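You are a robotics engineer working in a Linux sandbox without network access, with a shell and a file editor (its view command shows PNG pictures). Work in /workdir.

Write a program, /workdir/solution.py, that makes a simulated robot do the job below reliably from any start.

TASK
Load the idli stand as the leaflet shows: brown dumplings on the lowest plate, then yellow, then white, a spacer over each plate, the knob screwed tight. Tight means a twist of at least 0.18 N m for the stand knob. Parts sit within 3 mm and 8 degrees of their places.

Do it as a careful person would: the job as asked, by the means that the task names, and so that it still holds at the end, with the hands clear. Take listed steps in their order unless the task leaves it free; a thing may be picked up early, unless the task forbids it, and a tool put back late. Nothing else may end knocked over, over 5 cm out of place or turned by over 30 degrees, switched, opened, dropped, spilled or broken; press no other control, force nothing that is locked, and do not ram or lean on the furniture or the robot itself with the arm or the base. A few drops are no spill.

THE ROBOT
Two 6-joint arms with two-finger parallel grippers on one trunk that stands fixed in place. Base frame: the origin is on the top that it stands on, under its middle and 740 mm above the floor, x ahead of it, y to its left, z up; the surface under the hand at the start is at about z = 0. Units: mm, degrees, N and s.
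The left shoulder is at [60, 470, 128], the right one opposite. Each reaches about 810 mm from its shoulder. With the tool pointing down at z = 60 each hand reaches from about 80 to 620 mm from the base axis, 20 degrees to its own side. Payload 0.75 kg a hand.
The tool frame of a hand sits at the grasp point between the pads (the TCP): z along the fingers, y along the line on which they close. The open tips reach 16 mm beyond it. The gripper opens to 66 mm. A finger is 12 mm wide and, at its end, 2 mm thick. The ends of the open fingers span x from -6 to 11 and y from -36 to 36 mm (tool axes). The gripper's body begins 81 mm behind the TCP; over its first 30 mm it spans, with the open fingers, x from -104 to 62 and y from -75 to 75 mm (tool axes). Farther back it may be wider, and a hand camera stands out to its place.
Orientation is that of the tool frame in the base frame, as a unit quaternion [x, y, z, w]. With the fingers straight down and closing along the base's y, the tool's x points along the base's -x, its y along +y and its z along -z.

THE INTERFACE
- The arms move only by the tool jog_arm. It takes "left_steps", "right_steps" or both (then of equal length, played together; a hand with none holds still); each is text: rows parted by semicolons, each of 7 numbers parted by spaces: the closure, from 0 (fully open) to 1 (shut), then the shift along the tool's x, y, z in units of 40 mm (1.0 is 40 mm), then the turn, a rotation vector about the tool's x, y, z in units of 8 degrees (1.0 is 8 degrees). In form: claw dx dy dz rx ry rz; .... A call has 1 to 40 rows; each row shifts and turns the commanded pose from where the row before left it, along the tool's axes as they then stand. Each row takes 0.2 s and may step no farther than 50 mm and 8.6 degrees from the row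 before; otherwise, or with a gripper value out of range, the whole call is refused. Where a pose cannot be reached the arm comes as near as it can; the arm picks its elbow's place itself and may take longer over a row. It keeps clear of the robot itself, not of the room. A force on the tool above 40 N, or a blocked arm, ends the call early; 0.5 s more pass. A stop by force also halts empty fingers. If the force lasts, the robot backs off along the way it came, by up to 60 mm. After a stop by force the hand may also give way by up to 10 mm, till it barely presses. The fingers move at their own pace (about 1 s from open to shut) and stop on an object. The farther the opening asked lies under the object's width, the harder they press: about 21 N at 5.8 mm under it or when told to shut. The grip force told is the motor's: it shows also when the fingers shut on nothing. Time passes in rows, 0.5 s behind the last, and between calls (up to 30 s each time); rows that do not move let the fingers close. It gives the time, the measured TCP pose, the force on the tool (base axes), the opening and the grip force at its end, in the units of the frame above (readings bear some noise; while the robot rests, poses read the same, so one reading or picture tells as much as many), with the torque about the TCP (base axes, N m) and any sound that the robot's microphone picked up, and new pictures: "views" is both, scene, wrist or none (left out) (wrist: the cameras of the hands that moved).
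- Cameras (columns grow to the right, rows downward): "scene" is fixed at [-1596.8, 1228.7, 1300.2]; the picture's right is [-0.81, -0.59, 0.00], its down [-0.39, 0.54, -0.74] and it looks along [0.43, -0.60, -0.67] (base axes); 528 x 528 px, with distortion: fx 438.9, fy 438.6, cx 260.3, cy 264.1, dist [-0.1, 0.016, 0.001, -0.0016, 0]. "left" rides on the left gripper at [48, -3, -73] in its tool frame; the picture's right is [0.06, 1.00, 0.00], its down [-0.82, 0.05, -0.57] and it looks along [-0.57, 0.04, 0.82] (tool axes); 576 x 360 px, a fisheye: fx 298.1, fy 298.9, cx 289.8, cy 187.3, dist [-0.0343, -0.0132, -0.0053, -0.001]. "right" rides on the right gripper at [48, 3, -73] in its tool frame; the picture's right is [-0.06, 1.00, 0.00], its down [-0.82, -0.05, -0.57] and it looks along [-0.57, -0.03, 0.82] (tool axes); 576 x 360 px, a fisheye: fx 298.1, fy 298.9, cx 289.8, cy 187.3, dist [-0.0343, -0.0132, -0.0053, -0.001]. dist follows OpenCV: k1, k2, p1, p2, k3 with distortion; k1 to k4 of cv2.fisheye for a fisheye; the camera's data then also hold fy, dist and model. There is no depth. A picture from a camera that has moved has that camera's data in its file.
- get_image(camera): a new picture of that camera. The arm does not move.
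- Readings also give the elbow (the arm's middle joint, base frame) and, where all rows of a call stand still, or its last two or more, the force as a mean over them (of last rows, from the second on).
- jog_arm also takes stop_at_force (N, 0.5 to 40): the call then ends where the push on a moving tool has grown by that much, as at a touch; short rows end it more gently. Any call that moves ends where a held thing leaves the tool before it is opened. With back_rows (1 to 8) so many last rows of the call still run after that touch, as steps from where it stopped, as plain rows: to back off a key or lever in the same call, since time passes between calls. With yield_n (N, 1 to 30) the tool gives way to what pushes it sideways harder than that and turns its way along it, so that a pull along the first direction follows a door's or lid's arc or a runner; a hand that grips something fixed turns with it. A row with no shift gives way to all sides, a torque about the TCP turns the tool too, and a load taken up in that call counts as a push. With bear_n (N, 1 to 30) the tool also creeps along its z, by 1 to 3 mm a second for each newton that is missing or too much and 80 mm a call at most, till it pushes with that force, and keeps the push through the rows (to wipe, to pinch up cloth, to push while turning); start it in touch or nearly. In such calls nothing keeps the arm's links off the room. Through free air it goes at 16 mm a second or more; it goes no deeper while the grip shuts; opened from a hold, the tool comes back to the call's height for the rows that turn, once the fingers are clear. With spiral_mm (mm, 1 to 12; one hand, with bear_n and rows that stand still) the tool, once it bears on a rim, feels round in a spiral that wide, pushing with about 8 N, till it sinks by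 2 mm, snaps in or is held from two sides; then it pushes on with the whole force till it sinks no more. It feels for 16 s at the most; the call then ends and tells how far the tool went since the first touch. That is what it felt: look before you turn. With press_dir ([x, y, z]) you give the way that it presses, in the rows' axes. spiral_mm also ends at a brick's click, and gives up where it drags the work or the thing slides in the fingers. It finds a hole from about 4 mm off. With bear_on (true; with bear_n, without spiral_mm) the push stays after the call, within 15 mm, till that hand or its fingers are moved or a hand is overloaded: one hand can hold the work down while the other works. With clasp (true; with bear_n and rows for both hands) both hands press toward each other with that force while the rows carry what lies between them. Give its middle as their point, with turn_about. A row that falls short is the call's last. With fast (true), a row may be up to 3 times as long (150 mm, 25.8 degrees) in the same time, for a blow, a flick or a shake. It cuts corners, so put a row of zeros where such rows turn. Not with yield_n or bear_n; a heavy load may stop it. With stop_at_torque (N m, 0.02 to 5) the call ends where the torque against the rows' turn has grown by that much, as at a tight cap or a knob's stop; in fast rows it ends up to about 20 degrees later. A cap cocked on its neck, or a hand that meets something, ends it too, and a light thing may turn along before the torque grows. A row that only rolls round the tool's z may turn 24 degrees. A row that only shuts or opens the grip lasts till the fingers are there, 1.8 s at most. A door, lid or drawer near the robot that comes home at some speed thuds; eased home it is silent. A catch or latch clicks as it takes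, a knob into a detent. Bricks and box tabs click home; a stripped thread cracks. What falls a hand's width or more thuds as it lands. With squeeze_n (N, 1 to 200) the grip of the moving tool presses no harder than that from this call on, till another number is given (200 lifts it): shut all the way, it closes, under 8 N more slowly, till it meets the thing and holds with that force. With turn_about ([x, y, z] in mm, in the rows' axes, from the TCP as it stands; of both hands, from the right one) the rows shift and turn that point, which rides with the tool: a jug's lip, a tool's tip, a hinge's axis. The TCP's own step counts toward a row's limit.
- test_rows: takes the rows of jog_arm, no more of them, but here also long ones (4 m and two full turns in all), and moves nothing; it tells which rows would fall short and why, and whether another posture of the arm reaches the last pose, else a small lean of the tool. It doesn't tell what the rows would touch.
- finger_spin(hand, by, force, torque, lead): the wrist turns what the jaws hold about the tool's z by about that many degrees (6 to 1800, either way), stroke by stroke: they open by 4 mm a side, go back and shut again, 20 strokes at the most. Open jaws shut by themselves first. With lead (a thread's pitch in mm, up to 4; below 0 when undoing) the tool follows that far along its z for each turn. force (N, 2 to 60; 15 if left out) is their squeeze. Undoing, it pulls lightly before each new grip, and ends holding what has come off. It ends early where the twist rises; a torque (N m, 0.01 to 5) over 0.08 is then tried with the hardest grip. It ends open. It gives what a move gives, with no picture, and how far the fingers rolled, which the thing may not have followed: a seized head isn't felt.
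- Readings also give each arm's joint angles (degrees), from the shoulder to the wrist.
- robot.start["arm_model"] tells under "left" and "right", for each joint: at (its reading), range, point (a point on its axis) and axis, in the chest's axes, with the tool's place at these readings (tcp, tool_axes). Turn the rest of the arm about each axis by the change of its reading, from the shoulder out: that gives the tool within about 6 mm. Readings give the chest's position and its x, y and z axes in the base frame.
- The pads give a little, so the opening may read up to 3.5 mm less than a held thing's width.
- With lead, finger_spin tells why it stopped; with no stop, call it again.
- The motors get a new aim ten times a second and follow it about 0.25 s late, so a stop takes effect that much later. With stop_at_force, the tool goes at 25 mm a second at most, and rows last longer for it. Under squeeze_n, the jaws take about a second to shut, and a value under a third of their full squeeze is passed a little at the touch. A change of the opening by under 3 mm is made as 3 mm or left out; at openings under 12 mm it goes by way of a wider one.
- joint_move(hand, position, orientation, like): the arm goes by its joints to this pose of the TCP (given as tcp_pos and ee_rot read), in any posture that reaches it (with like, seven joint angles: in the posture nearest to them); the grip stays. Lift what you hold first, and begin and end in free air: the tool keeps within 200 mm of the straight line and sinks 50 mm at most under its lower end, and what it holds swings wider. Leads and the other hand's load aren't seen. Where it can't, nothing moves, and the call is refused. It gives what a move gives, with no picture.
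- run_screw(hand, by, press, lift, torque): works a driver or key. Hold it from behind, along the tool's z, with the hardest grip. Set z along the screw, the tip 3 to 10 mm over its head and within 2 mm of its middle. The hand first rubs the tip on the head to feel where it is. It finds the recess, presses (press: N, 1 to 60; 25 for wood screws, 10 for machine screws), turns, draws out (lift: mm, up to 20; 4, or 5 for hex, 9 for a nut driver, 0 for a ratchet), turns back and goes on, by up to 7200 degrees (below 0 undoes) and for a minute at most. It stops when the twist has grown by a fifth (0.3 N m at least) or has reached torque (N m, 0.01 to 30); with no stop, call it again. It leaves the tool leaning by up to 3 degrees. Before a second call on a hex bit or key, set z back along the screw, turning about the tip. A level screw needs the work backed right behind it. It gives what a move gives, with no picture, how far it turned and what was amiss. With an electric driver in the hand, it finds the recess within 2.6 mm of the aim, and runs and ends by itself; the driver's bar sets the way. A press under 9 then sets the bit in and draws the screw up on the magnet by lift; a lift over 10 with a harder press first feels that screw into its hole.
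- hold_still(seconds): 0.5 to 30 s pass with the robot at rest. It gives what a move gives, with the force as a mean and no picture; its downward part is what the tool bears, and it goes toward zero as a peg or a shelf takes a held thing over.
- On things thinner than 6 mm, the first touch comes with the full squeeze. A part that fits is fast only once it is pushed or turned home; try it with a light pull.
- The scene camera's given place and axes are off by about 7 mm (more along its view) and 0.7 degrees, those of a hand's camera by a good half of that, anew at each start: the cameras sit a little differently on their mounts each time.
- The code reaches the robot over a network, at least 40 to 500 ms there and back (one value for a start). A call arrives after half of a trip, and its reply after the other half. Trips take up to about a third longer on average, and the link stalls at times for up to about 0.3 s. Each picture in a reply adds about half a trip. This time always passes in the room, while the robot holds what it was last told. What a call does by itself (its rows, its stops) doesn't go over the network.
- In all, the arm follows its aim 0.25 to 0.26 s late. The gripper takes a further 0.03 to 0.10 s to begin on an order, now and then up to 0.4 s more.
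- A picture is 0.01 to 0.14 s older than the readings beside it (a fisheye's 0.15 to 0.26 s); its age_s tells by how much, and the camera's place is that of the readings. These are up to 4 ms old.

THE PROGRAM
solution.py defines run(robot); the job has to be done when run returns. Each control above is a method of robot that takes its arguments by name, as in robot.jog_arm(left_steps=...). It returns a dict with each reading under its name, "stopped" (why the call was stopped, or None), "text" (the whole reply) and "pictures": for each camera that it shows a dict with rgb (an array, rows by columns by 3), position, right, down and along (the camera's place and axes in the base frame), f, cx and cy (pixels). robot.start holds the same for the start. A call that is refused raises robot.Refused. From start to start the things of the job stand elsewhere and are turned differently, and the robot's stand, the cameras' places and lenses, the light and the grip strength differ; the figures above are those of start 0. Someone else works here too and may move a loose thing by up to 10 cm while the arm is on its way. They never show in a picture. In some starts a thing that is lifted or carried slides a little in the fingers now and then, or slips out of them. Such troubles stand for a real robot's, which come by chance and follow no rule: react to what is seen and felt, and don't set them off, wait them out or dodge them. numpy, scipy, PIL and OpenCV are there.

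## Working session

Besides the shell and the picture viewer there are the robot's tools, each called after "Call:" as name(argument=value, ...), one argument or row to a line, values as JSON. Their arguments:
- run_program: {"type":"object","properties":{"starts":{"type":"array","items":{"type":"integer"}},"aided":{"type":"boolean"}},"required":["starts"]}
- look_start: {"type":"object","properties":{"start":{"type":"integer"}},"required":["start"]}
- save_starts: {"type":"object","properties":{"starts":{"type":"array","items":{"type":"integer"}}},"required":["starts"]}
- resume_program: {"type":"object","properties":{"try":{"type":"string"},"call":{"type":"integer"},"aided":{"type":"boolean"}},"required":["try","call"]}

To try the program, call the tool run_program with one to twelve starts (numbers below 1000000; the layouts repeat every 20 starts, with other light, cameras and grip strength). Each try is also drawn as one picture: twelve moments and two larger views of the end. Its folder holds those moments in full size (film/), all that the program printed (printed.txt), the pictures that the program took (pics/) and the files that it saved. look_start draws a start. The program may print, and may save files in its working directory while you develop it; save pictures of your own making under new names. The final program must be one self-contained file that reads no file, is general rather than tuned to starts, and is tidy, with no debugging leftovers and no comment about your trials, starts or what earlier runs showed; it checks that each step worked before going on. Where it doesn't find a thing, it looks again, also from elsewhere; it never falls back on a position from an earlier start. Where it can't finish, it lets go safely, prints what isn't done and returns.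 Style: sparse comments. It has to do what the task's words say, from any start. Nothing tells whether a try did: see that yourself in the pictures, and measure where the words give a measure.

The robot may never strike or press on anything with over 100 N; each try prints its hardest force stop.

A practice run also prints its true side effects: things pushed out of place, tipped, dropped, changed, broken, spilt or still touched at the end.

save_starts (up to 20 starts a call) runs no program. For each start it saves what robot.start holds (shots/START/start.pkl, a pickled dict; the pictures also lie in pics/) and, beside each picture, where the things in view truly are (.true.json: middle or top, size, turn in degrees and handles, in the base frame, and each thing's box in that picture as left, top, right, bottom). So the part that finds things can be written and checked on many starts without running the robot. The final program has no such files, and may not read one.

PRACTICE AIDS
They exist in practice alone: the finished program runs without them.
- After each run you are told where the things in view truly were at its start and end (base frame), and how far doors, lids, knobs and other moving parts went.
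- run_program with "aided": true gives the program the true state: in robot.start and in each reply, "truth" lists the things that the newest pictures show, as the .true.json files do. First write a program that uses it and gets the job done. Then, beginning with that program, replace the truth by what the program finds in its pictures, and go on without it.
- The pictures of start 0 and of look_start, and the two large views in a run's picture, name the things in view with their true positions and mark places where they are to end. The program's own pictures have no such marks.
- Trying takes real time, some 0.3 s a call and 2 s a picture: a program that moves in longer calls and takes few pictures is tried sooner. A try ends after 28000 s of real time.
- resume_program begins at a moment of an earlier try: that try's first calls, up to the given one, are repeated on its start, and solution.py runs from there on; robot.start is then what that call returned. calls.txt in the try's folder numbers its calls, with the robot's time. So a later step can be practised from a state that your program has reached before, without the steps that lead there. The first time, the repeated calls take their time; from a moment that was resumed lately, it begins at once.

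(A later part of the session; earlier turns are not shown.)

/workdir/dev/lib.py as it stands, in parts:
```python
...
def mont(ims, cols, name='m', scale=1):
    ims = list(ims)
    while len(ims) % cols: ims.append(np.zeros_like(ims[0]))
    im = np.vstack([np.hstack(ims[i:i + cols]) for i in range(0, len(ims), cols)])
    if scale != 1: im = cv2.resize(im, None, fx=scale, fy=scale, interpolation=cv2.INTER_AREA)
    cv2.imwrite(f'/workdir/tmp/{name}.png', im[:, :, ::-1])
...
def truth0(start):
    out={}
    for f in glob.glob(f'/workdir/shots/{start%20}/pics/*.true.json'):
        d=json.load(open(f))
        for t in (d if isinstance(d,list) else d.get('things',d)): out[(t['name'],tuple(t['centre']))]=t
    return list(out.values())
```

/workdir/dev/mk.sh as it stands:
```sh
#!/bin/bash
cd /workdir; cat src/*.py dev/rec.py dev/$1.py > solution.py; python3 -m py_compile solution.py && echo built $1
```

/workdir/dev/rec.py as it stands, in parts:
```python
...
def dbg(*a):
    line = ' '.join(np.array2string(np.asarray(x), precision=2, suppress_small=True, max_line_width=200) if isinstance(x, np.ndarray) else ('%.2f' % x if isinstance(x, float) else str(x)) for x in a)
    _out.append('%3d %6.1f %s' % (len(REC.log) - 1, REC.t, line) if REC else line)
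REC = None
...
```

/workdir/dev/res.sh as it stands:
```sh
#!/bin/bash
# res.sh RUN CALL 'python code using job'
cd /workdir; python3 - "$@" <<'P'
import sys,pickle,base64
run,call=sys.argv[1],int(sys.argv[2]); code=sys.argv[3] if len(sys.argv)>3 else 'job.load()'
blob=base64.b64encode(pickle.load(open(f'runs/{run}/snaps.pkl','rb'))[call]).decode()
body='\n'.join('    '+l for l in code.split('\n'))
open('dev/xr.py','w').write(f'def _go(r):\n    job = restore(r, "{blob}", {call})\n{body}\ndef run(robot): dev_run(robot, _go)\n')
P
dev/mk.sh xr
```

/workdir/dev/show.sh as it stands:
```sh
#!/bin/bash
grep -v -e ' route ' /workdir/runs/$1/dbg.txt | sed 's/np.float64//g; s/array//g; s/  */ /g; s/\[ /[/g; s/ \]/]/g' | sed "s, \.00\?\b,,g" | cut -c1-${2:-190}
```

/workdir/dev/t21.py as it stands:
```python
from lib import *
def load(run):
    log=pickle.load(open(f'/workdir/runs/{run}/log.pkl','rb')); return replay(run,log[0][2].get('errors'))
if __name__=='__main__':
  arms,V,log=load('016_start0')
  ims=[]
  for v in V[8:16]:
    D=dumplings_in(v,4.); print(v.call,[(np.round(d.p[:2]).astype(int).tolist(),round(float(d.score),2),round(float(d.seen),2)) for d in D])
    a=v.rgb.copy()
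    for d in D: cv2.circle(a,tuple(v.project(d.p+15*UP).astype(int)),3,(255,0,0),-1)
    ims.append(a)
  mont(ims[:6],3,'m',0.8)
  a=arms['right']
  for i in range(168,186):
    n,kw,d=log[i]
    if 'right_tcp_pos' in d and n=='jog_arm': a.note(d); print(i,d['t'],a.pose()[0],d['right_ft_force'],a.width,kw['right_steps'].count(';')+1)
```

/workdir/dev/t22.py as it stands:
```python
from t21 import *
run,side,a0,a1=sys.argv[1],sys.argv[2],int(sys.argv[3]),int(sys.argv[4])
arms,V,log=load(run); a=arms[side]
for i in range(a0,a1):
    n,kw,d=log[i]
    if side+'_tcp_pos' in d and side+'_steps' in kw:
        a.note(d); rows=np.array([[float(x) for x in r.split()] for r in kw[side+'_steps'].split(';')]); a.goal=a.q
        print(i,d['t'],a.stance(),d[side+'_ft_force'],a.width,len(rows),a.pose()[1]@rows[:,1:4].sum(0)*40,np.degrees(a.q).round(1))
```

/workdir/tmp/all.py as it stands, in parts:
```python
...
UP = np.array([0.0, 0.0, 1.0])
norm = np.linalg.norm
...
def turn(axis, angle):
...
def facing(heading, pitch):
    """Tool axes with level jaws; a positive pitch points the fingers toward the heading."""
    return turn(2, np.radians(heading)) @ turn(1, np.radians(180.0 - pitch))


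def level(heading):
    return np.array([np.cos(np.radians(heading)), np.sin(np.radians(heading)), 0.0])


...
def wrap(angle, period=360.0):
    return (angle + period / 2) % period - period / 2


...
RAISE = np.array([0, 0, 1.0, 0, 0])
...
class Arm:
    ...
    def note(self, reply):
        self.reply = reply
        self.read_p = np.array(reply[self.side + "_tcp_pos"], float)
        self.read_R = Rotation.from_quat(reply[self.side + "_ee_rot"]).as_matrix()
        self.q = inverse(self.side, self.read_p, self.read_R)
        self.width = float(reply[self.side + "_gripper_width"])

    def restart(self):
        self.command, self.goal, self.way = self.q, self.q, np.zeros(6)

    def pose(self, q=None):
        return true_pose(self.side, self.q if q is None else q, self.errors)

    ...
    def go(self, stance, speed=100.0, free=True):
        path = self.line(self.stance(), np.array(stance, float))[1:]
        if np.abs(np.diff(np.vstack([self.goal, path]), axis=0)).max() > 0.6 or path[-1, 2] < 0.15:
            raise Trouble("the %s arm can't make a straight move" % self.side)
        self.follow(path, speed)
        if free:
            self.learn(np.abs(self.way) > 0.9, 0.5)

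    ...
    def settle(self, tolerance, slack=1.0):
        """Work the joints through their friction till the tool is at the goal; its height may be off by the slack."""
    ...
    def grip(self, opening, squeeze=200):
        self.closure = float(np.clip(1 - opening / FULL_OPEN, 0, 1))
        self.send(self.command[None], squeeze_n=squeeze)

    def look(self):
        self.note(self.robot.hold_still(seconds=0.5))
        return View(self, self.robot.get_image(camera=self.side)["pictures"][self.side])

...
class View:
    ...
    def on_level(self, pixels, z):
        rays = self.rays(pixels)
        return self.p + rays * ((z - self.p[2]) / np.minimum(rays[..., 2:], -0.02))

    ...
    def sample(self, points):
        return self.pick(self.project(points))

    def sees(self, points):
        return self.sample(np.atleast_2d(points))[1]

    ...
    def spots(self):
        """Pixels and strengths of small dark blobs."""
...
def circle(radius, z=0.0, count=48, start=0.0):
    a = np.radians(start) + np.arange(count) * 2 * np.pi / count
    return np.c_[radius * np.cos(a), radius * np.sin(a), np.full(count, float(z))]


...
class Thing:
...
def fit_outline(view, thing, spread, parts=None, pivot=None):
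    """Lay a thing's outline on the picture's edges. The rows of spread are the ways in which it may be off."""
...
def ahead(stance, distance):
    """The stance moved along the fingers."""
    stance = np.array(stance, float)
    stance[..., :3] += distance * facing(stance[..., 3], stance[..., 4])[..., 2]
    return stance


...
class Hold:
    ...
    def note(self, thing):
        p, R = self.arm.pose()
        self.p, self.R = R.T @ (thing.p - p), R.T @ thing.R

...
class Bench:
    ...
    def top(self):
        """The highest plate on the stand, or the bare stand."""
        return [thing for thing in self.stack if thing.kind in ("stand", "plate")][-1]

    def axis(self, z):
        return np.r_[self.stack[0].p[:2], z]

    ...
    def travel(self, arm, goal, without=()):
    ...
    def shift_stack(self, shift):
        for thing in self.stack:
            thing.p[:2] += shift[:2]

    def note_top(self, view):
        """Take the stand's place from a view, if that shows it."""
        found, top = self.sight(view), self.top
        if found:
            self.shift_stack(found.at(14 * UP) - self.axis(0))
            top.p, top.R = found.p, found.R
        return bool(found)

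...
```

```bash
cd /workdir/dev; cat > /tmp/code.txt <<'E'
arm = job.right; arm.closure = 1.0; arm.restart(); robot = r; L = job.left; L.restart()
def show(tag):
    m0 = arm.reply['right_moment'][2]; ms = []
    for _ in range(3):
        arm.note(robot.hold_still(seconds=0.5)); ms.append(arm.reply['right_moment'][2])
    L.note(arm.reply); robot.get_image(camera='right')
    Y = {t['name'][-4:]: (t['yaw'], t['tilt']) for t in REC.truth if 'stand' in t['name'] or t['centre'][2] in range(130, 138) and 'plate' in t['name'] or t['centre'][2] in range(155, 163)}
    dbg(tag, arm.width, 'q6', np.degrees(arm.q[5]), arm.pose()[0], m0, ms, np.array(arm.reply['right_mean force']), 'L', L.pose()[0], np.array(arm.reply['left_mean force']), Y, wrap(Y['knob'][0] - Y['tand'][0]), arm.reply['stopped'])
def roll(angle, count, **options):
    rows = "; ".join(["%.4f 0 0 0 0 0 %.4f" % (arm.closure, angle / count / 8)] * count)
    arm.note(robot.jog_arm(right_steps=rows, **options))
show('start')
job.top.R = turn(2, np.radians(-70.0)); job.shift_stack(np.array([1.0, -2, 0]))
job.note_top(arm.look())
tip = job.axis(132) + 34 * level(job.top.yaw + 120)
h, pitch = -120, 66
s = np.r_[tip - facing(h, pitch) @ [8, 0, 16], h, pitch]
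L.grip(0)
job.travel(L, ahead(s, -110) + 10 * RAISE)
L.go(s + 12 * RAISE, 60); L.settle(1.0); L.look(); show('over')
L.go(s, 25, free=False); show('touch')
down = L.read_R.T @ -UP
L.note(robot.jog_arm(left_steps="; ".join(["1 0 0 0 0 0 0"] * 10), bear_n=18, bear_on=True, press_dir=[float(v) for v in down]))
dbg({k: v for k, v in L.reply.items() if not k.startswith(('left', 'right_', 'text', 'truth', 'chest', 'pictures'))})
arm.note(L.reply); show('pressed'); robot.get_image(camera='left')
for k in range(12):
    roll(4, 3); show('turn')
L.restart(); L.go(s + 15 * RAISE, 40); show('lifted')
arm.closure = 0.3; roll(0, 1); show('open')
E
./res.sh 018_start6 543 "$(cat /tmp/code.txt)"
```

```text
built xr
```

Call:
resume_program(
  try="019_start6",
  call=656,
  aided=true,
)

```text
start 6: the program ran to its end; ended at 962 s after 4 calls; force stops 0; side effects: steamer knob is still touched; picture: runs/021_start6/film.png
truly, at the start (base frame, mm): idli stand middle [309.0, 34.0, 92.0], turned -89.0 degrees; idli plate middle [251.0, 201.0, 18.0], turned -89.0 degrees; brass spacer middle [425.0, -133.0, 15.0], turned -90.0 degrees; brown dumpling middle [218.0, -150.0, 23.0], turned -90.0 degrees; brown dumpling middle [287.0, -225.0, 23.0], turned -90.0 degrees; brown dumpling middle [356.0, -300.0, 23.0], turned -90.0 degrees; idli plate middle [248.0, 365.0, 18.0], turned -89.0 degrees; brass spacer middle [425.0, -188.0, 15.0], turned -90.0 degrees; yellow dumpling middle [287.0, -150.0, 23.0], turned -90.0 degrees; yellow dumpling middle [356.0, -225.0, 23.0], turned -90.0 degrees; yellow dumpling middle [218.0, -300.0, 23.0], turned -90.0 degrees; idli plate middle [391.0, 286.0, 18.0], turned -89.0 degrees; brass spacer middle [425.0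, -243.0, 15.0], turned -90.0 degrees; white dumpling middle [356.0, -150.0, 23.0], turned -90.0 degrees; white dumpling middle [218.0, -225.0, 23.0], turned -90.0 degrees; white dumpling middle [287.0, -300.0, 23.0], turned -90.0 degrees
truly, at the end (base frame, mm): idli plate middle [295.0, -31.0, 34.0], turned -161.0 degrees; idli plate middle [295.0, -31.0, 134.0], turned -161.0 degrees; idli plate middle [295.0, -30.0, 84.0], turned 20.0 degrees; brass spacer middle [295.0, -31.0, 159.0], turned 166.0 degrees; white dumpling middle [335.0, -38.0, 141.0], turned 109.0 degrees; white dumpling middle [269.0, -62.0, 141.0], turned 101.0 degrees; white dumpling middle [283.0, 8.0, 141.0], turned 171.0 degrees; stand knob middle [295.0, -31.0, 181.0], turned 55.0 degrees; green tray middle [320.0, 284.0, 7.0], turned -89.0 degrees; blue tray middle [320.0, -225.0, 7.0], turned -90.0 degrees; leaflet middle [577.0, 9.0, 133.0], turned -89.0 degrees
fn(REC)
         ~~^^^^^
  File "solution.py", line 1446, in _go
    show('start')
    ~~~~^^^^^^^^^
  File "solution.py", line 1442, in show
    dbg(tag, arm.width, 'q6', np.degrees(arm.q[5]), arm.pose()[0], m0, ms, np.array(arm.reply['right_mean force']), 'L', L.pose()[0], np.array(arm.reply['left_mean force']), Y, wrap(Y['knob'][0] - Y['tand'][0]), arm.reply['stopped'])
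                                                                                                                                                                                                     ~^^^^^^^^
KeyError: 'tand'
```

```bash
cd /workdir; dev/show.sh 021_start6 300 | tail -30
```

```text
 4 962.0 Traceback (most recent call last):
 File "solution.py", line 1376, in dev_run
 try: fn(REC)
 ~~^^^^^
 File "solution.py", line 1446, in _go
 show('start')
 ~~~~^^^^^^^^^
 File "solution.py", line 1442, in show
 dbg(tag, arm.width, 'q6', np.degrees(arm.q[5]), arm.pose()[0], m0, ms, np.(arm.reply['right_mean force']), 'L', L.pose()[0], np.(arm.reply['left_mean force']), Y, wrap(Y['knob'][0] - Y['tand'][0]), arm.reply['stopped'])
 ~^^^^^^^^
KeyError: 'tand'
```

```bash
cd /workdir/dev; python3 - <<'E'
s=open('/tmp/code.txt').read()
a=s.index("    Y = {"); b=s.index("def roll")
s=s[:a]+'''    T = list(REC.truth); robot.get_image(camera='scene'); T += REC.truth
    Y = {int(t['centre'][2] / 10): (int(t['yaw']), int(t['tilt'])) for t in T if 'stand' in t['name'] or 'plate' in t['name'] or 'spacer' in t['name']}
    dbg(tag, arm.width, 'q6', np.degrees(arm.q[5]), arm.pose()[0], m0, ms, np.array(arm.reply['right_mean force']).round(), 'L', L.pose()[0].round(1), np.array(arm.reply['left_mean force']).round(), sorted(Y.items()), arm.reply['stopped'] or '')
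'''+s[b:]
open('/tmp/code.txt','w').write(s)
E
./res.sh 018_start6 543 "$(cat /tmp/code.txt)"
```

```text
built xr
```

Call:
resume_program(
  try="019_start6",
  call=656,
  aided=true,
)

```text
start 6: the program ran to its end; ended at 1066 s after 116 calls; force stops 0; side effects: steamer plate1 is still touched; picture: runs/022_start6/film.png
truly, at the start (base frame, mm): idli stand middle [309.0, 34.0, 92.0], turned -89.0 degrees; idli plate middle [251.0, 201.0, 18.0], turned -89.0 degrees; brass spacer middle [425.0, -133.0, 15.0], turned -90.0 degrees; brown dumpling middle [218.0, -150.0, 23.0], turned -90.0 degrees; brown dumpling middle [287.0, -225.0, 23.0], turned -90.0 degrees; brown dumpling middle [356.0, -300.0, 23.0], turned -90.0 degrees; idli plate middle [248.0, 365.0, 18.0], turned -89.0 degrees; brass spacer middle [425.0, -188.0, 15.0], turned -90.0 degrees; yellow dumpling middle [287.0, -150.0, 23.0], turned -90.0 degrees; yellow dumpling middle [356.0, -225.0, 23.0], turned -90.0 degrees; yellow dumpling middle [218.0, -300.0, 23.0], turned -90.0 degrees; idli plate middle [391.0, 286.0, 18.0], turned -89.0 degrees; brass spacer middle [425.0, -243.0, 15.0], turned -90.0 degrees; white dumpling middle [356.0, -150.0, 23.0], turned -90.0 degrees; white dumpling middle [218.0, -225.0, 23.0], turned -90.0 degrees; white dumpling middle [287.0, -300.0, 23.0], turned -90.0 degrees
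truly, at the end (base frame, mm): idli plate middle [291.0, -27.0, 34.0], turned -158.0 degrees; brown dumpling middle [330.0, -32.0, 41.0], turned -171.0 degrees; brown dumpling middle [274.0, 11.0, 41.0], turned -30.0 degrees; idli plate middle [291.0, -26.0, 134.0], turned -156.0 degrees; brass spacer middle [291.0, -27.0, 109.0], turned 167.0 degrees; yellow dumpling middle [307.0, -63.0, 91.0], turned -83.0 degrees; yellow dumpling middle [314.0, 5.0, 91.0], turned 126.0 degrees; yellow dumpling middle [251.0, -21.0, 91.0], turned -164.0 degrees; idli plate middle [291.0, -26.0, 84.0], turned 24.0 degrees; brass spacer middle [290.0, -27.0, 159.0], turned 170.0 degrees; white dumpling middle [331.0, -31.0, 141.0], turned 113.0 degrees; white dumpling middle [267.0, -60.0, 141.0], turned 105.0 degrees; white dumpling middle [275.0, 11.0, 141.0], turned 176.0 degrees; stand knob middle [291.0, -27.0, 181.0], turned 9.0 degrees; leaflet middle [577.0, 9.0, 133.0], turned -89.0 degrees; blue tray middle [320.0, -225.0, 7.0], turned -90.0 degrees
```

```bash
cd /workdir; dev/show.sh 022_start6 300 | tail -30 | tr -d '(),'
```

```text
 5 962.0 start 29.50 q6 -134.89 [290.36 -31.06 190.05] -0.13 [-0.12 -0.09 -0.1] [2. 4. 0.] L [248.1 332.2 251.] [-0. 0. 0.] [3 -161 0 8 20 0 13 -161 0 15 166 0 18 55 0] 
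 7 963.7 sight right plate [-0.86 -0.57 0.] 0.49 0.73 -70.59 6 T0.1 0.1 0.0 y-0 t0
 12 974.6 settled 2
 19 979.4 over 29.50 q6 -134.89 [290.26 -31.26 190.05] -0.07 [-0.06 -0.06 -0.07] [1. 2. 0.] L [317.3 3.9 156.2] [2. -2. -1.] [3 -161 0 8 20 0 10 164 0 13 -161 0 15 166 0 18 55 0] 
 25 985.0 touch 29.50 q6 -134.88 [290.16 -31.27 189.96] -0.07 [-0.06 -0.04 -0.09] [1. 2. -0.] L [316.9 3.6 146.7] [1. 0. 3.] [3 -161 0 8 20 0 10 164 0 13 -161 0 15 166 0 18 55 0] 
 26 988.1 {'stopped': None 't': 988.1}
 31 991.6 pressed 29.50 q6 -134.89 [290.26 -31.27 189.96] -0.07 [-0.08 -0.06 -0.08] [1. 1. -0.] L [319.4 -3.1 145.5] [2. -2. 18.] [3 -161 0 8 20 0 10 164 0 13 -161 0 15 166 0 18 55 0] 
 38 997.2 turn 29.50 q6 -131.14 [290.07 -31.17 189.96] 0.25 [0.13 0.18 0.14] [2. 4. 1.] L [320.1 -4.8 144.2] [3. -4. 18.] [3 -161 0 8 20 0 10 164 0 13 -160 0 15 166 0 18 52 0] 
 44 1002.4 turn 29.50 q6 -127.42 [289.97 -31.16 189.96] 0.17 [0.14 0.17 0.14] [3. 4. 1.] L [320. -4.7 144.1] [3. -3. 19.] [3 -161 0 8 20 0 10 164 0 13 -160 0 15 166 0 18 48 0] 
 50 1007.7 turn 29.50 q6 -123.42 [289.97 -31.17 189.85] 0.24 [0.22 0.14 0.14] [2. 3. 0.] L [319.9 -4.7 144.1] [2. -3. 19.] [3 -161 0 8 21 0 10 164 0 13 -160 0 15 167 0 18 44 0] 
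 56 1012.8 turn 29.50 q6 -119.37 [289.87 -31.16 189.86] 0.24 [0.18 0.18 0.15] [2. 3. 0.] L [319.6 -4.4 143.9] [2. -2. 19.] [3 -161 0 8 21 0 10 164 0 13 -160 0 15 167 0 18 40 0] 
 62 1018.1 turn 29.50 q6 -115.35 [289.78 -31.17 189.86] 0.25 [0.2 0.18 0.11] [2. 3. -0.] L [319.5 -4.4 143.9] [1. -3. 19.] [3 -161 0 8 21 0 10 164 0 13 -160 0 15 167 0 18 36 0] 
 68 1023.2 turn 29.50 q6 -111.24 [289.67 -31.17 189.85] 0.24 [0.18 0.16 0.19] [2. 3. 0.] L [319.4 -4.3 143.9] [2. -2. 19.] [3 -161 0 8 21 0 10 164 0 13 -160 0 15 167 0 18 32 0] 
 74 1028.3 turn 29.50 q6 -107.33 [289.57 -31.17 189.85] 0.30 [0.19 0.19 0.14] [2. 3. 0.] L [319.3 -4.3 143.9] [1. -2. 18.] [3 -161 0 8 21 0 10 164 0 13 -160 0 15 167 0 18 28 0] 
 80 1033.6 turn 29.50 q6 -103.39 [289.58 -31.17 189.86] 0.25 [0.17 0.14 0.15] [2. 3. 0.] L [319.2 -4.3 143.9] [1. -2. 19.] [3 -161 0 8 21 0 10 164 0 13 -160 0 15 167 0 18 24 0] 
 86 1038.8 turn 29.50 q6 -99.16 [289.48 -31.17 189.86] 0.29 [0.17 0.18 0.11] [2. 3. 0.] L [319.1 -4.3 143.9] [1. -2. 19.] [3 -161 0 8 21 0 10 164 0 13 -160 0 15 167 0 18 20 0] 
 92 1044.0 turn 29.50 q6 -95.35 [289.38 -31.17 189.85] 0.29 [0.2 0.18 0.18] [2. 3. 0.] L [319.1 -4.3 143.8] [1. -2. 18.] [3 -161 0 8 21 0 10 164 0 13 -160 0 15 167 0 18 16 0] 
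 98 1049.3 turn 29.50 q6 -91.55 [289.28 -31.27 189.77] 0.33 [0.18 0.2 0.18] [-2. -3. -0.] L [319. -4.2 143.9] [1. -2. 19.] [3 -161 0 8 21 0 10 164 0 13 -160 0 15 167 0 18 13 0] 
104 1054.4 turn 29.50 q6 -87.54 [289.28 -31.17 189.78] 0.28 [0.25 0.17 0.13] [-2. -4. 0.] L [318.9 -4.2 143.9] [1. -2. 18.] [3 -161 0 8 21 0 10 164 0 13 -160 0 15 167 0 18 9 0] 
110 1060.4 lifted 29.50 q6 -87.51 [285.8 -27.59 189.69] 0.13 [0.16 0.17 0.16] [-1. 1. 0.] L [316.7 6.5 146.6] [1. -1. 9.] [3 -158 0 8 24 0 10 167 0 13 -156 0 15 170 0 18 9 0] 
116 1065.4 open 46.60 q6 -87.16 [287.39 -30.68 190.27] 0.08 [0.08 0.05 0.07] [-1. -3. -2.] L [316.7 6.7 146.6] [1. -1. 8.] [3 -158 0 8 24 0 10 167 0 13 -156 0 15 170 0 18 9 0] 
```

```bash
cd /workdir/dev; python3 - <<'E'
from t21 import *
arms,V,log=load('022_start6')
mont([v.rgb for v in V if v.call in (14,32,30,103)],2)
E
python3 - <<'E'
s=open('/tmp/code.txt').read()
a=s.index("down = L.read_R"); 
s=s[:a]+'''for d in (8, 16, 24, 30):
    L.go(s - d * RAISE, 25, free=False); arm.note(L.reply); show('down %d' % d)
    if arm.reply['left_mean force'][2] > 18: break
for k in range(16):
    roll(18, 5); show('turn')
    if arm.reply['right_moment'][2] > 0.42: break
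arm.closure = 0.3; roll(0, 1); show('open')
L.go(s + 15 * RAISE, 40); show('lifted')
'''
open('/tmp/code.txt','w').write(s)
E
./res.sh 018_start6 543 "$(cat /tmp/code.txt)"
```

```text
built xr
```

Call:
resume_program(
  try="019_start6",
  call=656,
  aided=true,
)

```text
start 6: the program ran to its end; ended at 1112 s after 160 calls; force stops 0; side effects: steamer knob is still touched; steamer plate0 does not stay where it was left; picture: runs/023_start6/film.png
truly, at the start (base frame, mm): idli stand middle [309.0, 34.0, 92.0], turned -89.0 degrees; idli plate middle [251.0, 201.0, 18.0], turned -89.0 degrees; brass spacer middle [425.0, -133.0, 15.0], turned -90.0 degrees; brown dumpling middle [218.0, -150.0, 23.0], turned -90.0 degrees; brown dumpling middle [287.0, -225.0, 23.0], turned -90.0 degrees; brown dumpling middle [356.0, -300.0, 23.0], turned -90.0 degrees; idli plate middle [248.0, 365.0, 18.0], turned -89.0 degrees; brass spacer middle [425.0, -188.0, 15.0], turned -90.0 degrees; yellow dumpling middle [287.0, -150.0, 23.0], turned -90.0 degrees; yellow dumpling middle [356.0, -225.0, 23.0], turned -90.0 degrees; yellow dumpling middle [218.0, -300.0, 23.0], turned -90.0 degrees; idli plate middle [391.0, 286.0, 18.0], turned -89.0 degrees; brass spacer middle [425.0, -243.0, 15.0], turned -90.0 degrees; white dumpling middle [356.0, -150.0, 23.0], turned -90.0 degrees; white dumpling middle [218.0, -225.0, 23.0], turned -90.0 degrees; white dumpling middle [287.0, -300.0, 23.0], turned -90.0 degrees
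truly, at the end (base frame, mm): idli plate middle [298.0, -20.0, 37.0], turned -172.0 degrees; brown dumpling middle [335.0, -35.0, 43.0], turned 174.0 degrees; brown dumpling middle [291.0, 21.0, 44.0], turned -44.0 degrees; idli plate middle [303.0, -18.0, 137.0], turned -173.0 degrees; brass spacer middle [302.0, -19.0, 112.0], turned 151.0 degrees; yellow dumpling middle [306.0, -56.0, 95.0], turned -95.0 degrees; yellow dumpling middle [331.0, 10.0, 92.0], turned 111.0 degrees; yellow dumpling middle [262.0, 0.0, 96.0], turned 174.0 degrees; idli plate middle [300.0, -19.0, 87.0], turned 9.0 degrees; brass spacer middle [304.0, -18.0, 162.0], turned 154.0 degrees; white dumpling middle [341.0, -31.0, 143.0], turned 96.0 degrees; white dumpling middle [270.0, -40.0, 147.0], turned 93.0 degrees; white dumpling middle [299.0, 26.0, 144.0], turned 156.0 degrees; stand knob middle [306.0, -17.0, 184.0], turned -80.0 degrees; leaflet middle [577.0, 9.0, 133.0], turned -89.0 degrees; blue tray middle [320.0, -225.0, 7.0], turned -90.0 degrees
```

```bash
cd /workdir; dev/show.sh 023_start6 300 | tail -30 | tr -d '(),'
```

```text
 5 962.1 start 29.50 q6 -134.89 [290.36 -31.06 190.05] -0.13 [-0.12 -0.09 -0.1] [2. 4. 0.] L [248.1 332.2 251.] [-0. 0. 0.] [3 -161 0 8 20 0 13 -161 0 15 166 0 18 55 0] 
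 7 963.7 sight right plate [-0.85 -0.61 0.] 0.50 0.74 -70.59 6 T0.1 0.2 0.0 y-0 t0
 15 977.2 settled 5
 22 982.1 over 29.50 q6 -134.89 [290.26 -31.26 190.05] -0.07 [-0.09 -0.08 -0.05] [1. 2. 0.] L [316.8 4.1 155.9] [4. -3. -1.] [3 -161 0 8 20 0 10 164 0 13 -161 0 15 166 0 18 55 0] 
 28 987.7 touch 29.50 q6 -134.85 [290.17 -31.26 190.06] -0.05 [-0.06 -0.07 -0.08] [1. 2. -0.] L [316.9 4.1 148.2] [-0. 0. 2.] [3 -161 0 8 20 0 10 164 0 13 -161 0 15 166 0 18 55 0] 
 34 993.0 down 8 29.50 q6 -134.86 [290.17 -31.36 189.96] -0.11 [-0.04 -0.02 -0.1] [1. 1. -0.] L [317.8 2. 146.4] [1. -1. 5.] [3 -161 0 8 20 0 10 164 0 13 -161 0 15 166 0 18 55 0] 
 40 998.4 down 16 29.50 q6 -134.86 [290.17 -31.36 189.96] -0.08 [-0.04 -0.08 -0.06] [1. 1. -0.] L [318.4 0.7 146.1] [1. -0. 9.] [3 -161 0 8 20 0 10 164 0 13 -161 0 15 166 0 18 55 0] 
 46 1003.9 down 24 29.50 q6 -134.86 [290.17 -31.36 189.96] -0.05 [-0.07 -0.03 -0.05] [1. 1. 0.] L [318.8 -1.1 145.7] [1. 0. 14.] [3 -161 0 8 20 0 10 164 0 13 -161 0 15 166 0 18 55 0] 
 52 1009.3 down 30 29.50 q6 -134.86 [290.17 -31.46 189.96] -0.03 [-0.02 -0.02 -0.06] [1. 1. 0.] L [318.9 -2. 145.6] [-0. -0. 17.] [3 -161 0 8 20 0 10 164 0 13 -161 0 15 166 0 18 55 0] 
 58 1014.9 turn 29.50 q6 -117.24 [289.97 -31.67 189.98] 0.25 [0.15 0.13 0.14] [-1. -2. -0.] L [319. -2.2 145.7] [0. 0. 17.] [3 -161 0 8 20 0 10 163 0 13 -161 0 15 166 0 18 38 0] 
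 64 1020.5 turn 29.50 q6 -99.34 [289.88 -31.77 189.9] 0.27 [0.12 0.16 0.14] [-1. -2. 0.] L [319. -2.3 145.7] [-0. 0. 17.] [3 -161 0 8 20 0 10 163 0 13 -161 0 15 166 0 18 20 0] 
 70 1026.1 turn 29.50 q6 -81.30 [289.78 -31.97 189.9] 0.32 [0.17 0.15 0.15] [-1. -2. -0.] L [318.9 -2.3 145.6] [0. 0. 16.] [3 -161 0 8 20 0 10 163 0 13 -161 0 15 165 0 18 2 0] 
 76 1031.7 turn 29.50 q6 -63.24 [289.68 -31.87 189.81] 0.36 [0.2 0.19 0.14] [2. 2. 2.] L [318.9 -2.4 145.6] [-0. -0. 17.] [3 -161 0 8 20 0 10 163 0 13 -162 0 15 165 0 18 -15 0] 
 82 1037.4 turn 29.50 q6 -45.41 [289.48 -31.87 189.81] 0.44 [0.24 0.18 0.18] [-1. -3. 0.] L [318.9 -2.4 145.5] [-0. 0. 17.] [3 -161 0 8 19 0 10 162 0 13 -162 0 15 165 0 18 -32 0] 
 88 1043.0 turn 29.70 q6 -27.32 [289.48 -31.87 189.8] 0.52 [0.28 0.2 0.18] [-1. -2. 0.] L [318.9 -2.4 145.4] [-0. 0. 17.] [3 -162 0 8 19 0 10 162 0 13 -163 0 15 164 0 18 -49 0] 
 94 1048.5 turn 29.90 q6 -9.25 [288.99 -31.77 189.83] 0.61 [0.35 0.28 0.23] [-1. -2. 0.] L [320.1 -1.9 145.2] [0. 1. 16.] [3 -162 0 8 18 0 10 161 0 13 -164 0 15 163 0 18 -66 0] 
100 1054.1 turn 30.40 q6 8.45 [287.8 -31.08 189.79] 0.44 [0.26 0.21 0.15] [1. 3. 2.] L [320.8 -1.9 145.4] [0. 0. 16.] [3 -166 0 8 15 0 10 157 0 13 -167 0 15 159 0 18 -75 0] 
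106 1059.7 turn 29.20 q6 26.89 [283.24 -29.91 189.78] 0.32 [0.2 0.15 0.13] [-5. -6. -0.] L [320.8 -2. 145.4] [1. -0. 16.] [3 -169 0 8 12 0 10 154 0 13 -170 0 15 156 0 18 -78 0] 
112 1065.4 turn 27.20 q6 44.99 [279.26 -27.33 189.64] 0.05 [0.05 0.06 0.03] [-4. -2. 0.] L [320.3 -2.9 144.1] [1. -2. 15.] [3 -171 0 8 10 0 10 152 0 13 -172 0 15 154 0 18 -80 0] 
118 1071.0 turn 18.00 q6 62.90 [271.72 -24.47 190.69] -0.02 [0.05 0.02 0.02] [-6. -1. 0.] L [320.8 -2.9 144.] [1. -2. 15.] [3 -171 0 8 10 0 10 152 0 13 -172 0 15 154 0 18 -80 0] 
124 1076.8 turn 0.00 q6 79.20 [265.57 -20.4 191.73] -0.08 [-0.06 -0.04 -0.05] [0. 2. 1.] L [320.9 -3.2 144.6] [-0. 1. -0.] [3 -171 0 8 10 0 10 153 0 13 -172 0 15 155 0 18 -80 0] 
130 1082.5 turn 0.00 q6 96.74 [264.09 -20.11 192.04] 0.09 [0.08 0.04 0.08] [-1. -0. 0.] L [321. -3.2 144.7] [-0. 0. -0.] [3 -171 0 8 10 0 10 153 0 13 -172 0 15 155 0 18 -80 0] 
136 1088.1 turn 0.00 q6 114.80 [263.7 -20.1 193.63] 0.06 [0.1 0.07 0.07] [-0. 0. 1.] L [321.1 -3.2 144.7] [-0. 0. -0.] [3 -171 0 8 10 0 10 153 0 13 -172 0 15 155 0 18 -79 0] 
142 1093.6 turn 0.00 q6 132.91 [264.09 -20.3 193.62] 0.06 [0.05 0.04 0.08] [-2. -4. -1.] L [321.1 -3.2 144.7] [-0. 0. -0.] [3 -171 0 8 10 0 10 153 0 13 -171 0 15 155 0 18 -79 0] 
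148 1099.2 turn 0.00 q6 150.70 [265.08 -20.4 193.42] 0.07 [0.09 0.08 0.06] [-1. -2. -0.] L [321.1 -3.2 144.7] [-0. 0. -0.] [3 -171 0 8 10 0 10 153 0 13 -171 0 15 155 0 18 -79 0] 
154 1104.7 open 45.50 q6 151.12 [252.99 -16.65 197.55] -0.03 [-0.05 -0.06 -0.06] [-3. 3. 7.] L [327.4 -0.6 145.9] [1. 1. 1.] [3 -172 4 8 9 4 11 152 4 13 -173 4 16 154 4 18 -80 4] 
160 1111.0 lifted 45.70 q6 151.28 [253.39 -16.64 197.55] -0.06 [-0.02 -0.06 -0.04] [-5. -2. 3.] L [324.5 0.3 191.9] [1. -1. -3.] [3 -172 3 8 9 3 11 151 3 13 -173 3 16 154 3 18 -80 3] 
```

View /workdir/tmp/m.png

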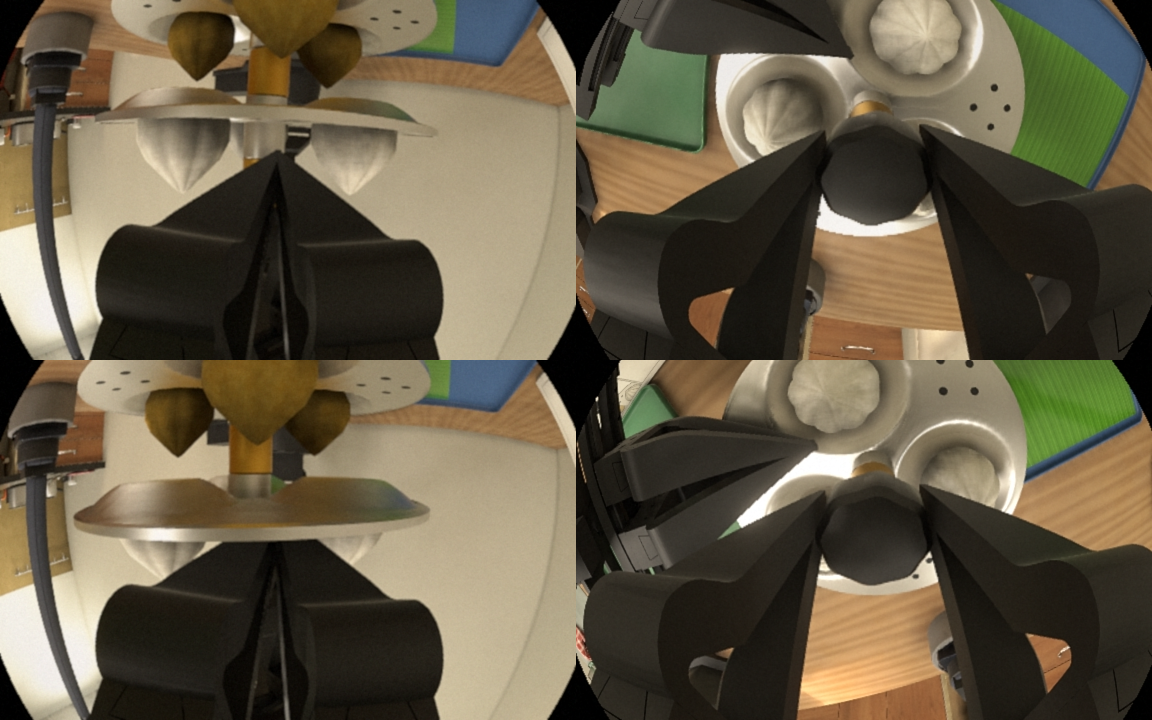

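```bash
cd /workdir/dev
python3 - <<'E'
from t21 import *
arms,V,log=load('019_start6')
print([(i,d['right_moment'][2]) for i,(n,kw,d) in enumerate(log) if n=='jog_arm' and 'right_steps' in kw and i>30 and i<116 and kw['right_steps'].count(';')>7])
arms,V,log=load('018_start4')
for v in V[8:16]:
    P=v.on_level(v.spots[0],25); T=[t for t in truth0(4) if 'spacer' in t['name']]
    for t in T:
        c=np.array(t['centre'],float)+[0,0,10]
        if v.sees(c)[0]:
            k=norm(P-c,axis=1).argmin(); ring,seen=v.sample(P[k]+circle(7.5,1,16))
            print(v.call,c[1],round(norm(P[k]-c),1),round(float(v.spots[1][k]),2),np.median(ring,0),int((seen&(ring[:,1]>0.1)&(ring[:,2]<-0.6)).sum()),round(float(fit_outline(v,Thing('spacer',[*P[k][:2],4]),[1,1,0,0,0,0]).score),2))
mont([v.rgb for v in V[8:14]],3,'m',0.8)
E
python3 t22.py 018_start13 left 458 466; grep choose ../runs/018_start13/dbg.txt | tail -1
```

```text
[(33, 0.09), (37, -0.05), (42, 0.09), (46, -0.05), (51, 0.07), (55, -0.05), (60, 0.09), (64, -0.05), (69, 0.07), (73, -0.09), (78, 0.08), (82, -0.05), (87, 0.09), (91, -0.08), (96, 0.1), (100, -0.05), (105, 0.27), (109, -0.06), (114, -0.01)]
30 -135.0 14.2 0.15 [ 4.55 -0.08  0.05] 3 0.43
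30 -190.0 3.0 0.4 [ 4.9   0.23 -0.61] 9 0.82
30 -245.0 3.3 0.41 [ 4.82  0.23 -0.59] 8 0.87
33 -190.0 3.1 0.53 [ 5.23  0.14 -0.61] 9 0.82
33 -245.0 2.8 0.46 [ 5.03  0.25 -0.67] 15 0.96
36 -190.0 3.0 0.41 [ 5.01  0.25 -0.82] 11 0.98
36 -245.0 4.3 0.36 [ 4.73  0.27 -0.84] 12 0.99
39 -135.0 3.6 0.29 [ 4.88  0.26 -0.66] 10 0.93
39 -190.0 3.5 0.32 [ 4.86  0.26 -0.72] 11 0.94
39 -245.0 3.0 0.3 [ 4.76  0.27 -0.71] 16 0.93
42 -135.0 4.1 0.21 [ 4.88  0.24 -0.65] 9 0.8
42 -190.0 3.8 0.31 [ 4.94  0.24 -0.64] 9 0.91
42 -245.0 3.4 0.4 [ 4.9   0.25 -0.79] 11 0.94
45 -135.0 3.7 0.45 [ 5.13  0.18 -0.63] 15 1.0
45 -190.0 3.6 0.5 [ 5.15  0.19 -0.68] 14 0.98
45 -245.0 3.0 0.4 [ 4.9   0.26 -0.82] 16 0.92
54 -135.0 3.4 0.38 [ 4.77  0.26 -0.68] 10 0.98
54 -190.0 3.6 0.33 [ 4.73  0.26 -0.66] 10 0.97
458 644.9 [275.15  23.43 222.29 -64.36  -0.14] [-3.4, 8.4, -3.4] 66.0 6 [  60.98 -106.32 -109.46] [-64.4  41.7  35.8   0.4 102.4   4.3]
461 647.6 [275.65  23.03 222.48 -64.36  -0.1 ] [-4.4, 5.7, -2.2] 42.0 1 [0. 0. 0.] [-64.4  41.9  35.5   0.6 102.5   4.3]
462 650.9 [229.37 426.57  87.73 -65.22  39.09] [-0.1, -0.3, 1.6] 42.0 13 [ -47.51  324.98 -275.89] [ 31.  -20.9 145.9 -42.1  67.4 121.1]
465 654.0 [245.49 398.83  42.79 -65.55  38.33] [0.6, 0.8, 2.1] 42.0 6 [ 16.04 -34.3  -50.65] [ 17.  -10.  150.1 -53.4  49.2 126.2]
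460  646.0 choose left plate 12.78 15.54 -65.00 -65.00 38
```

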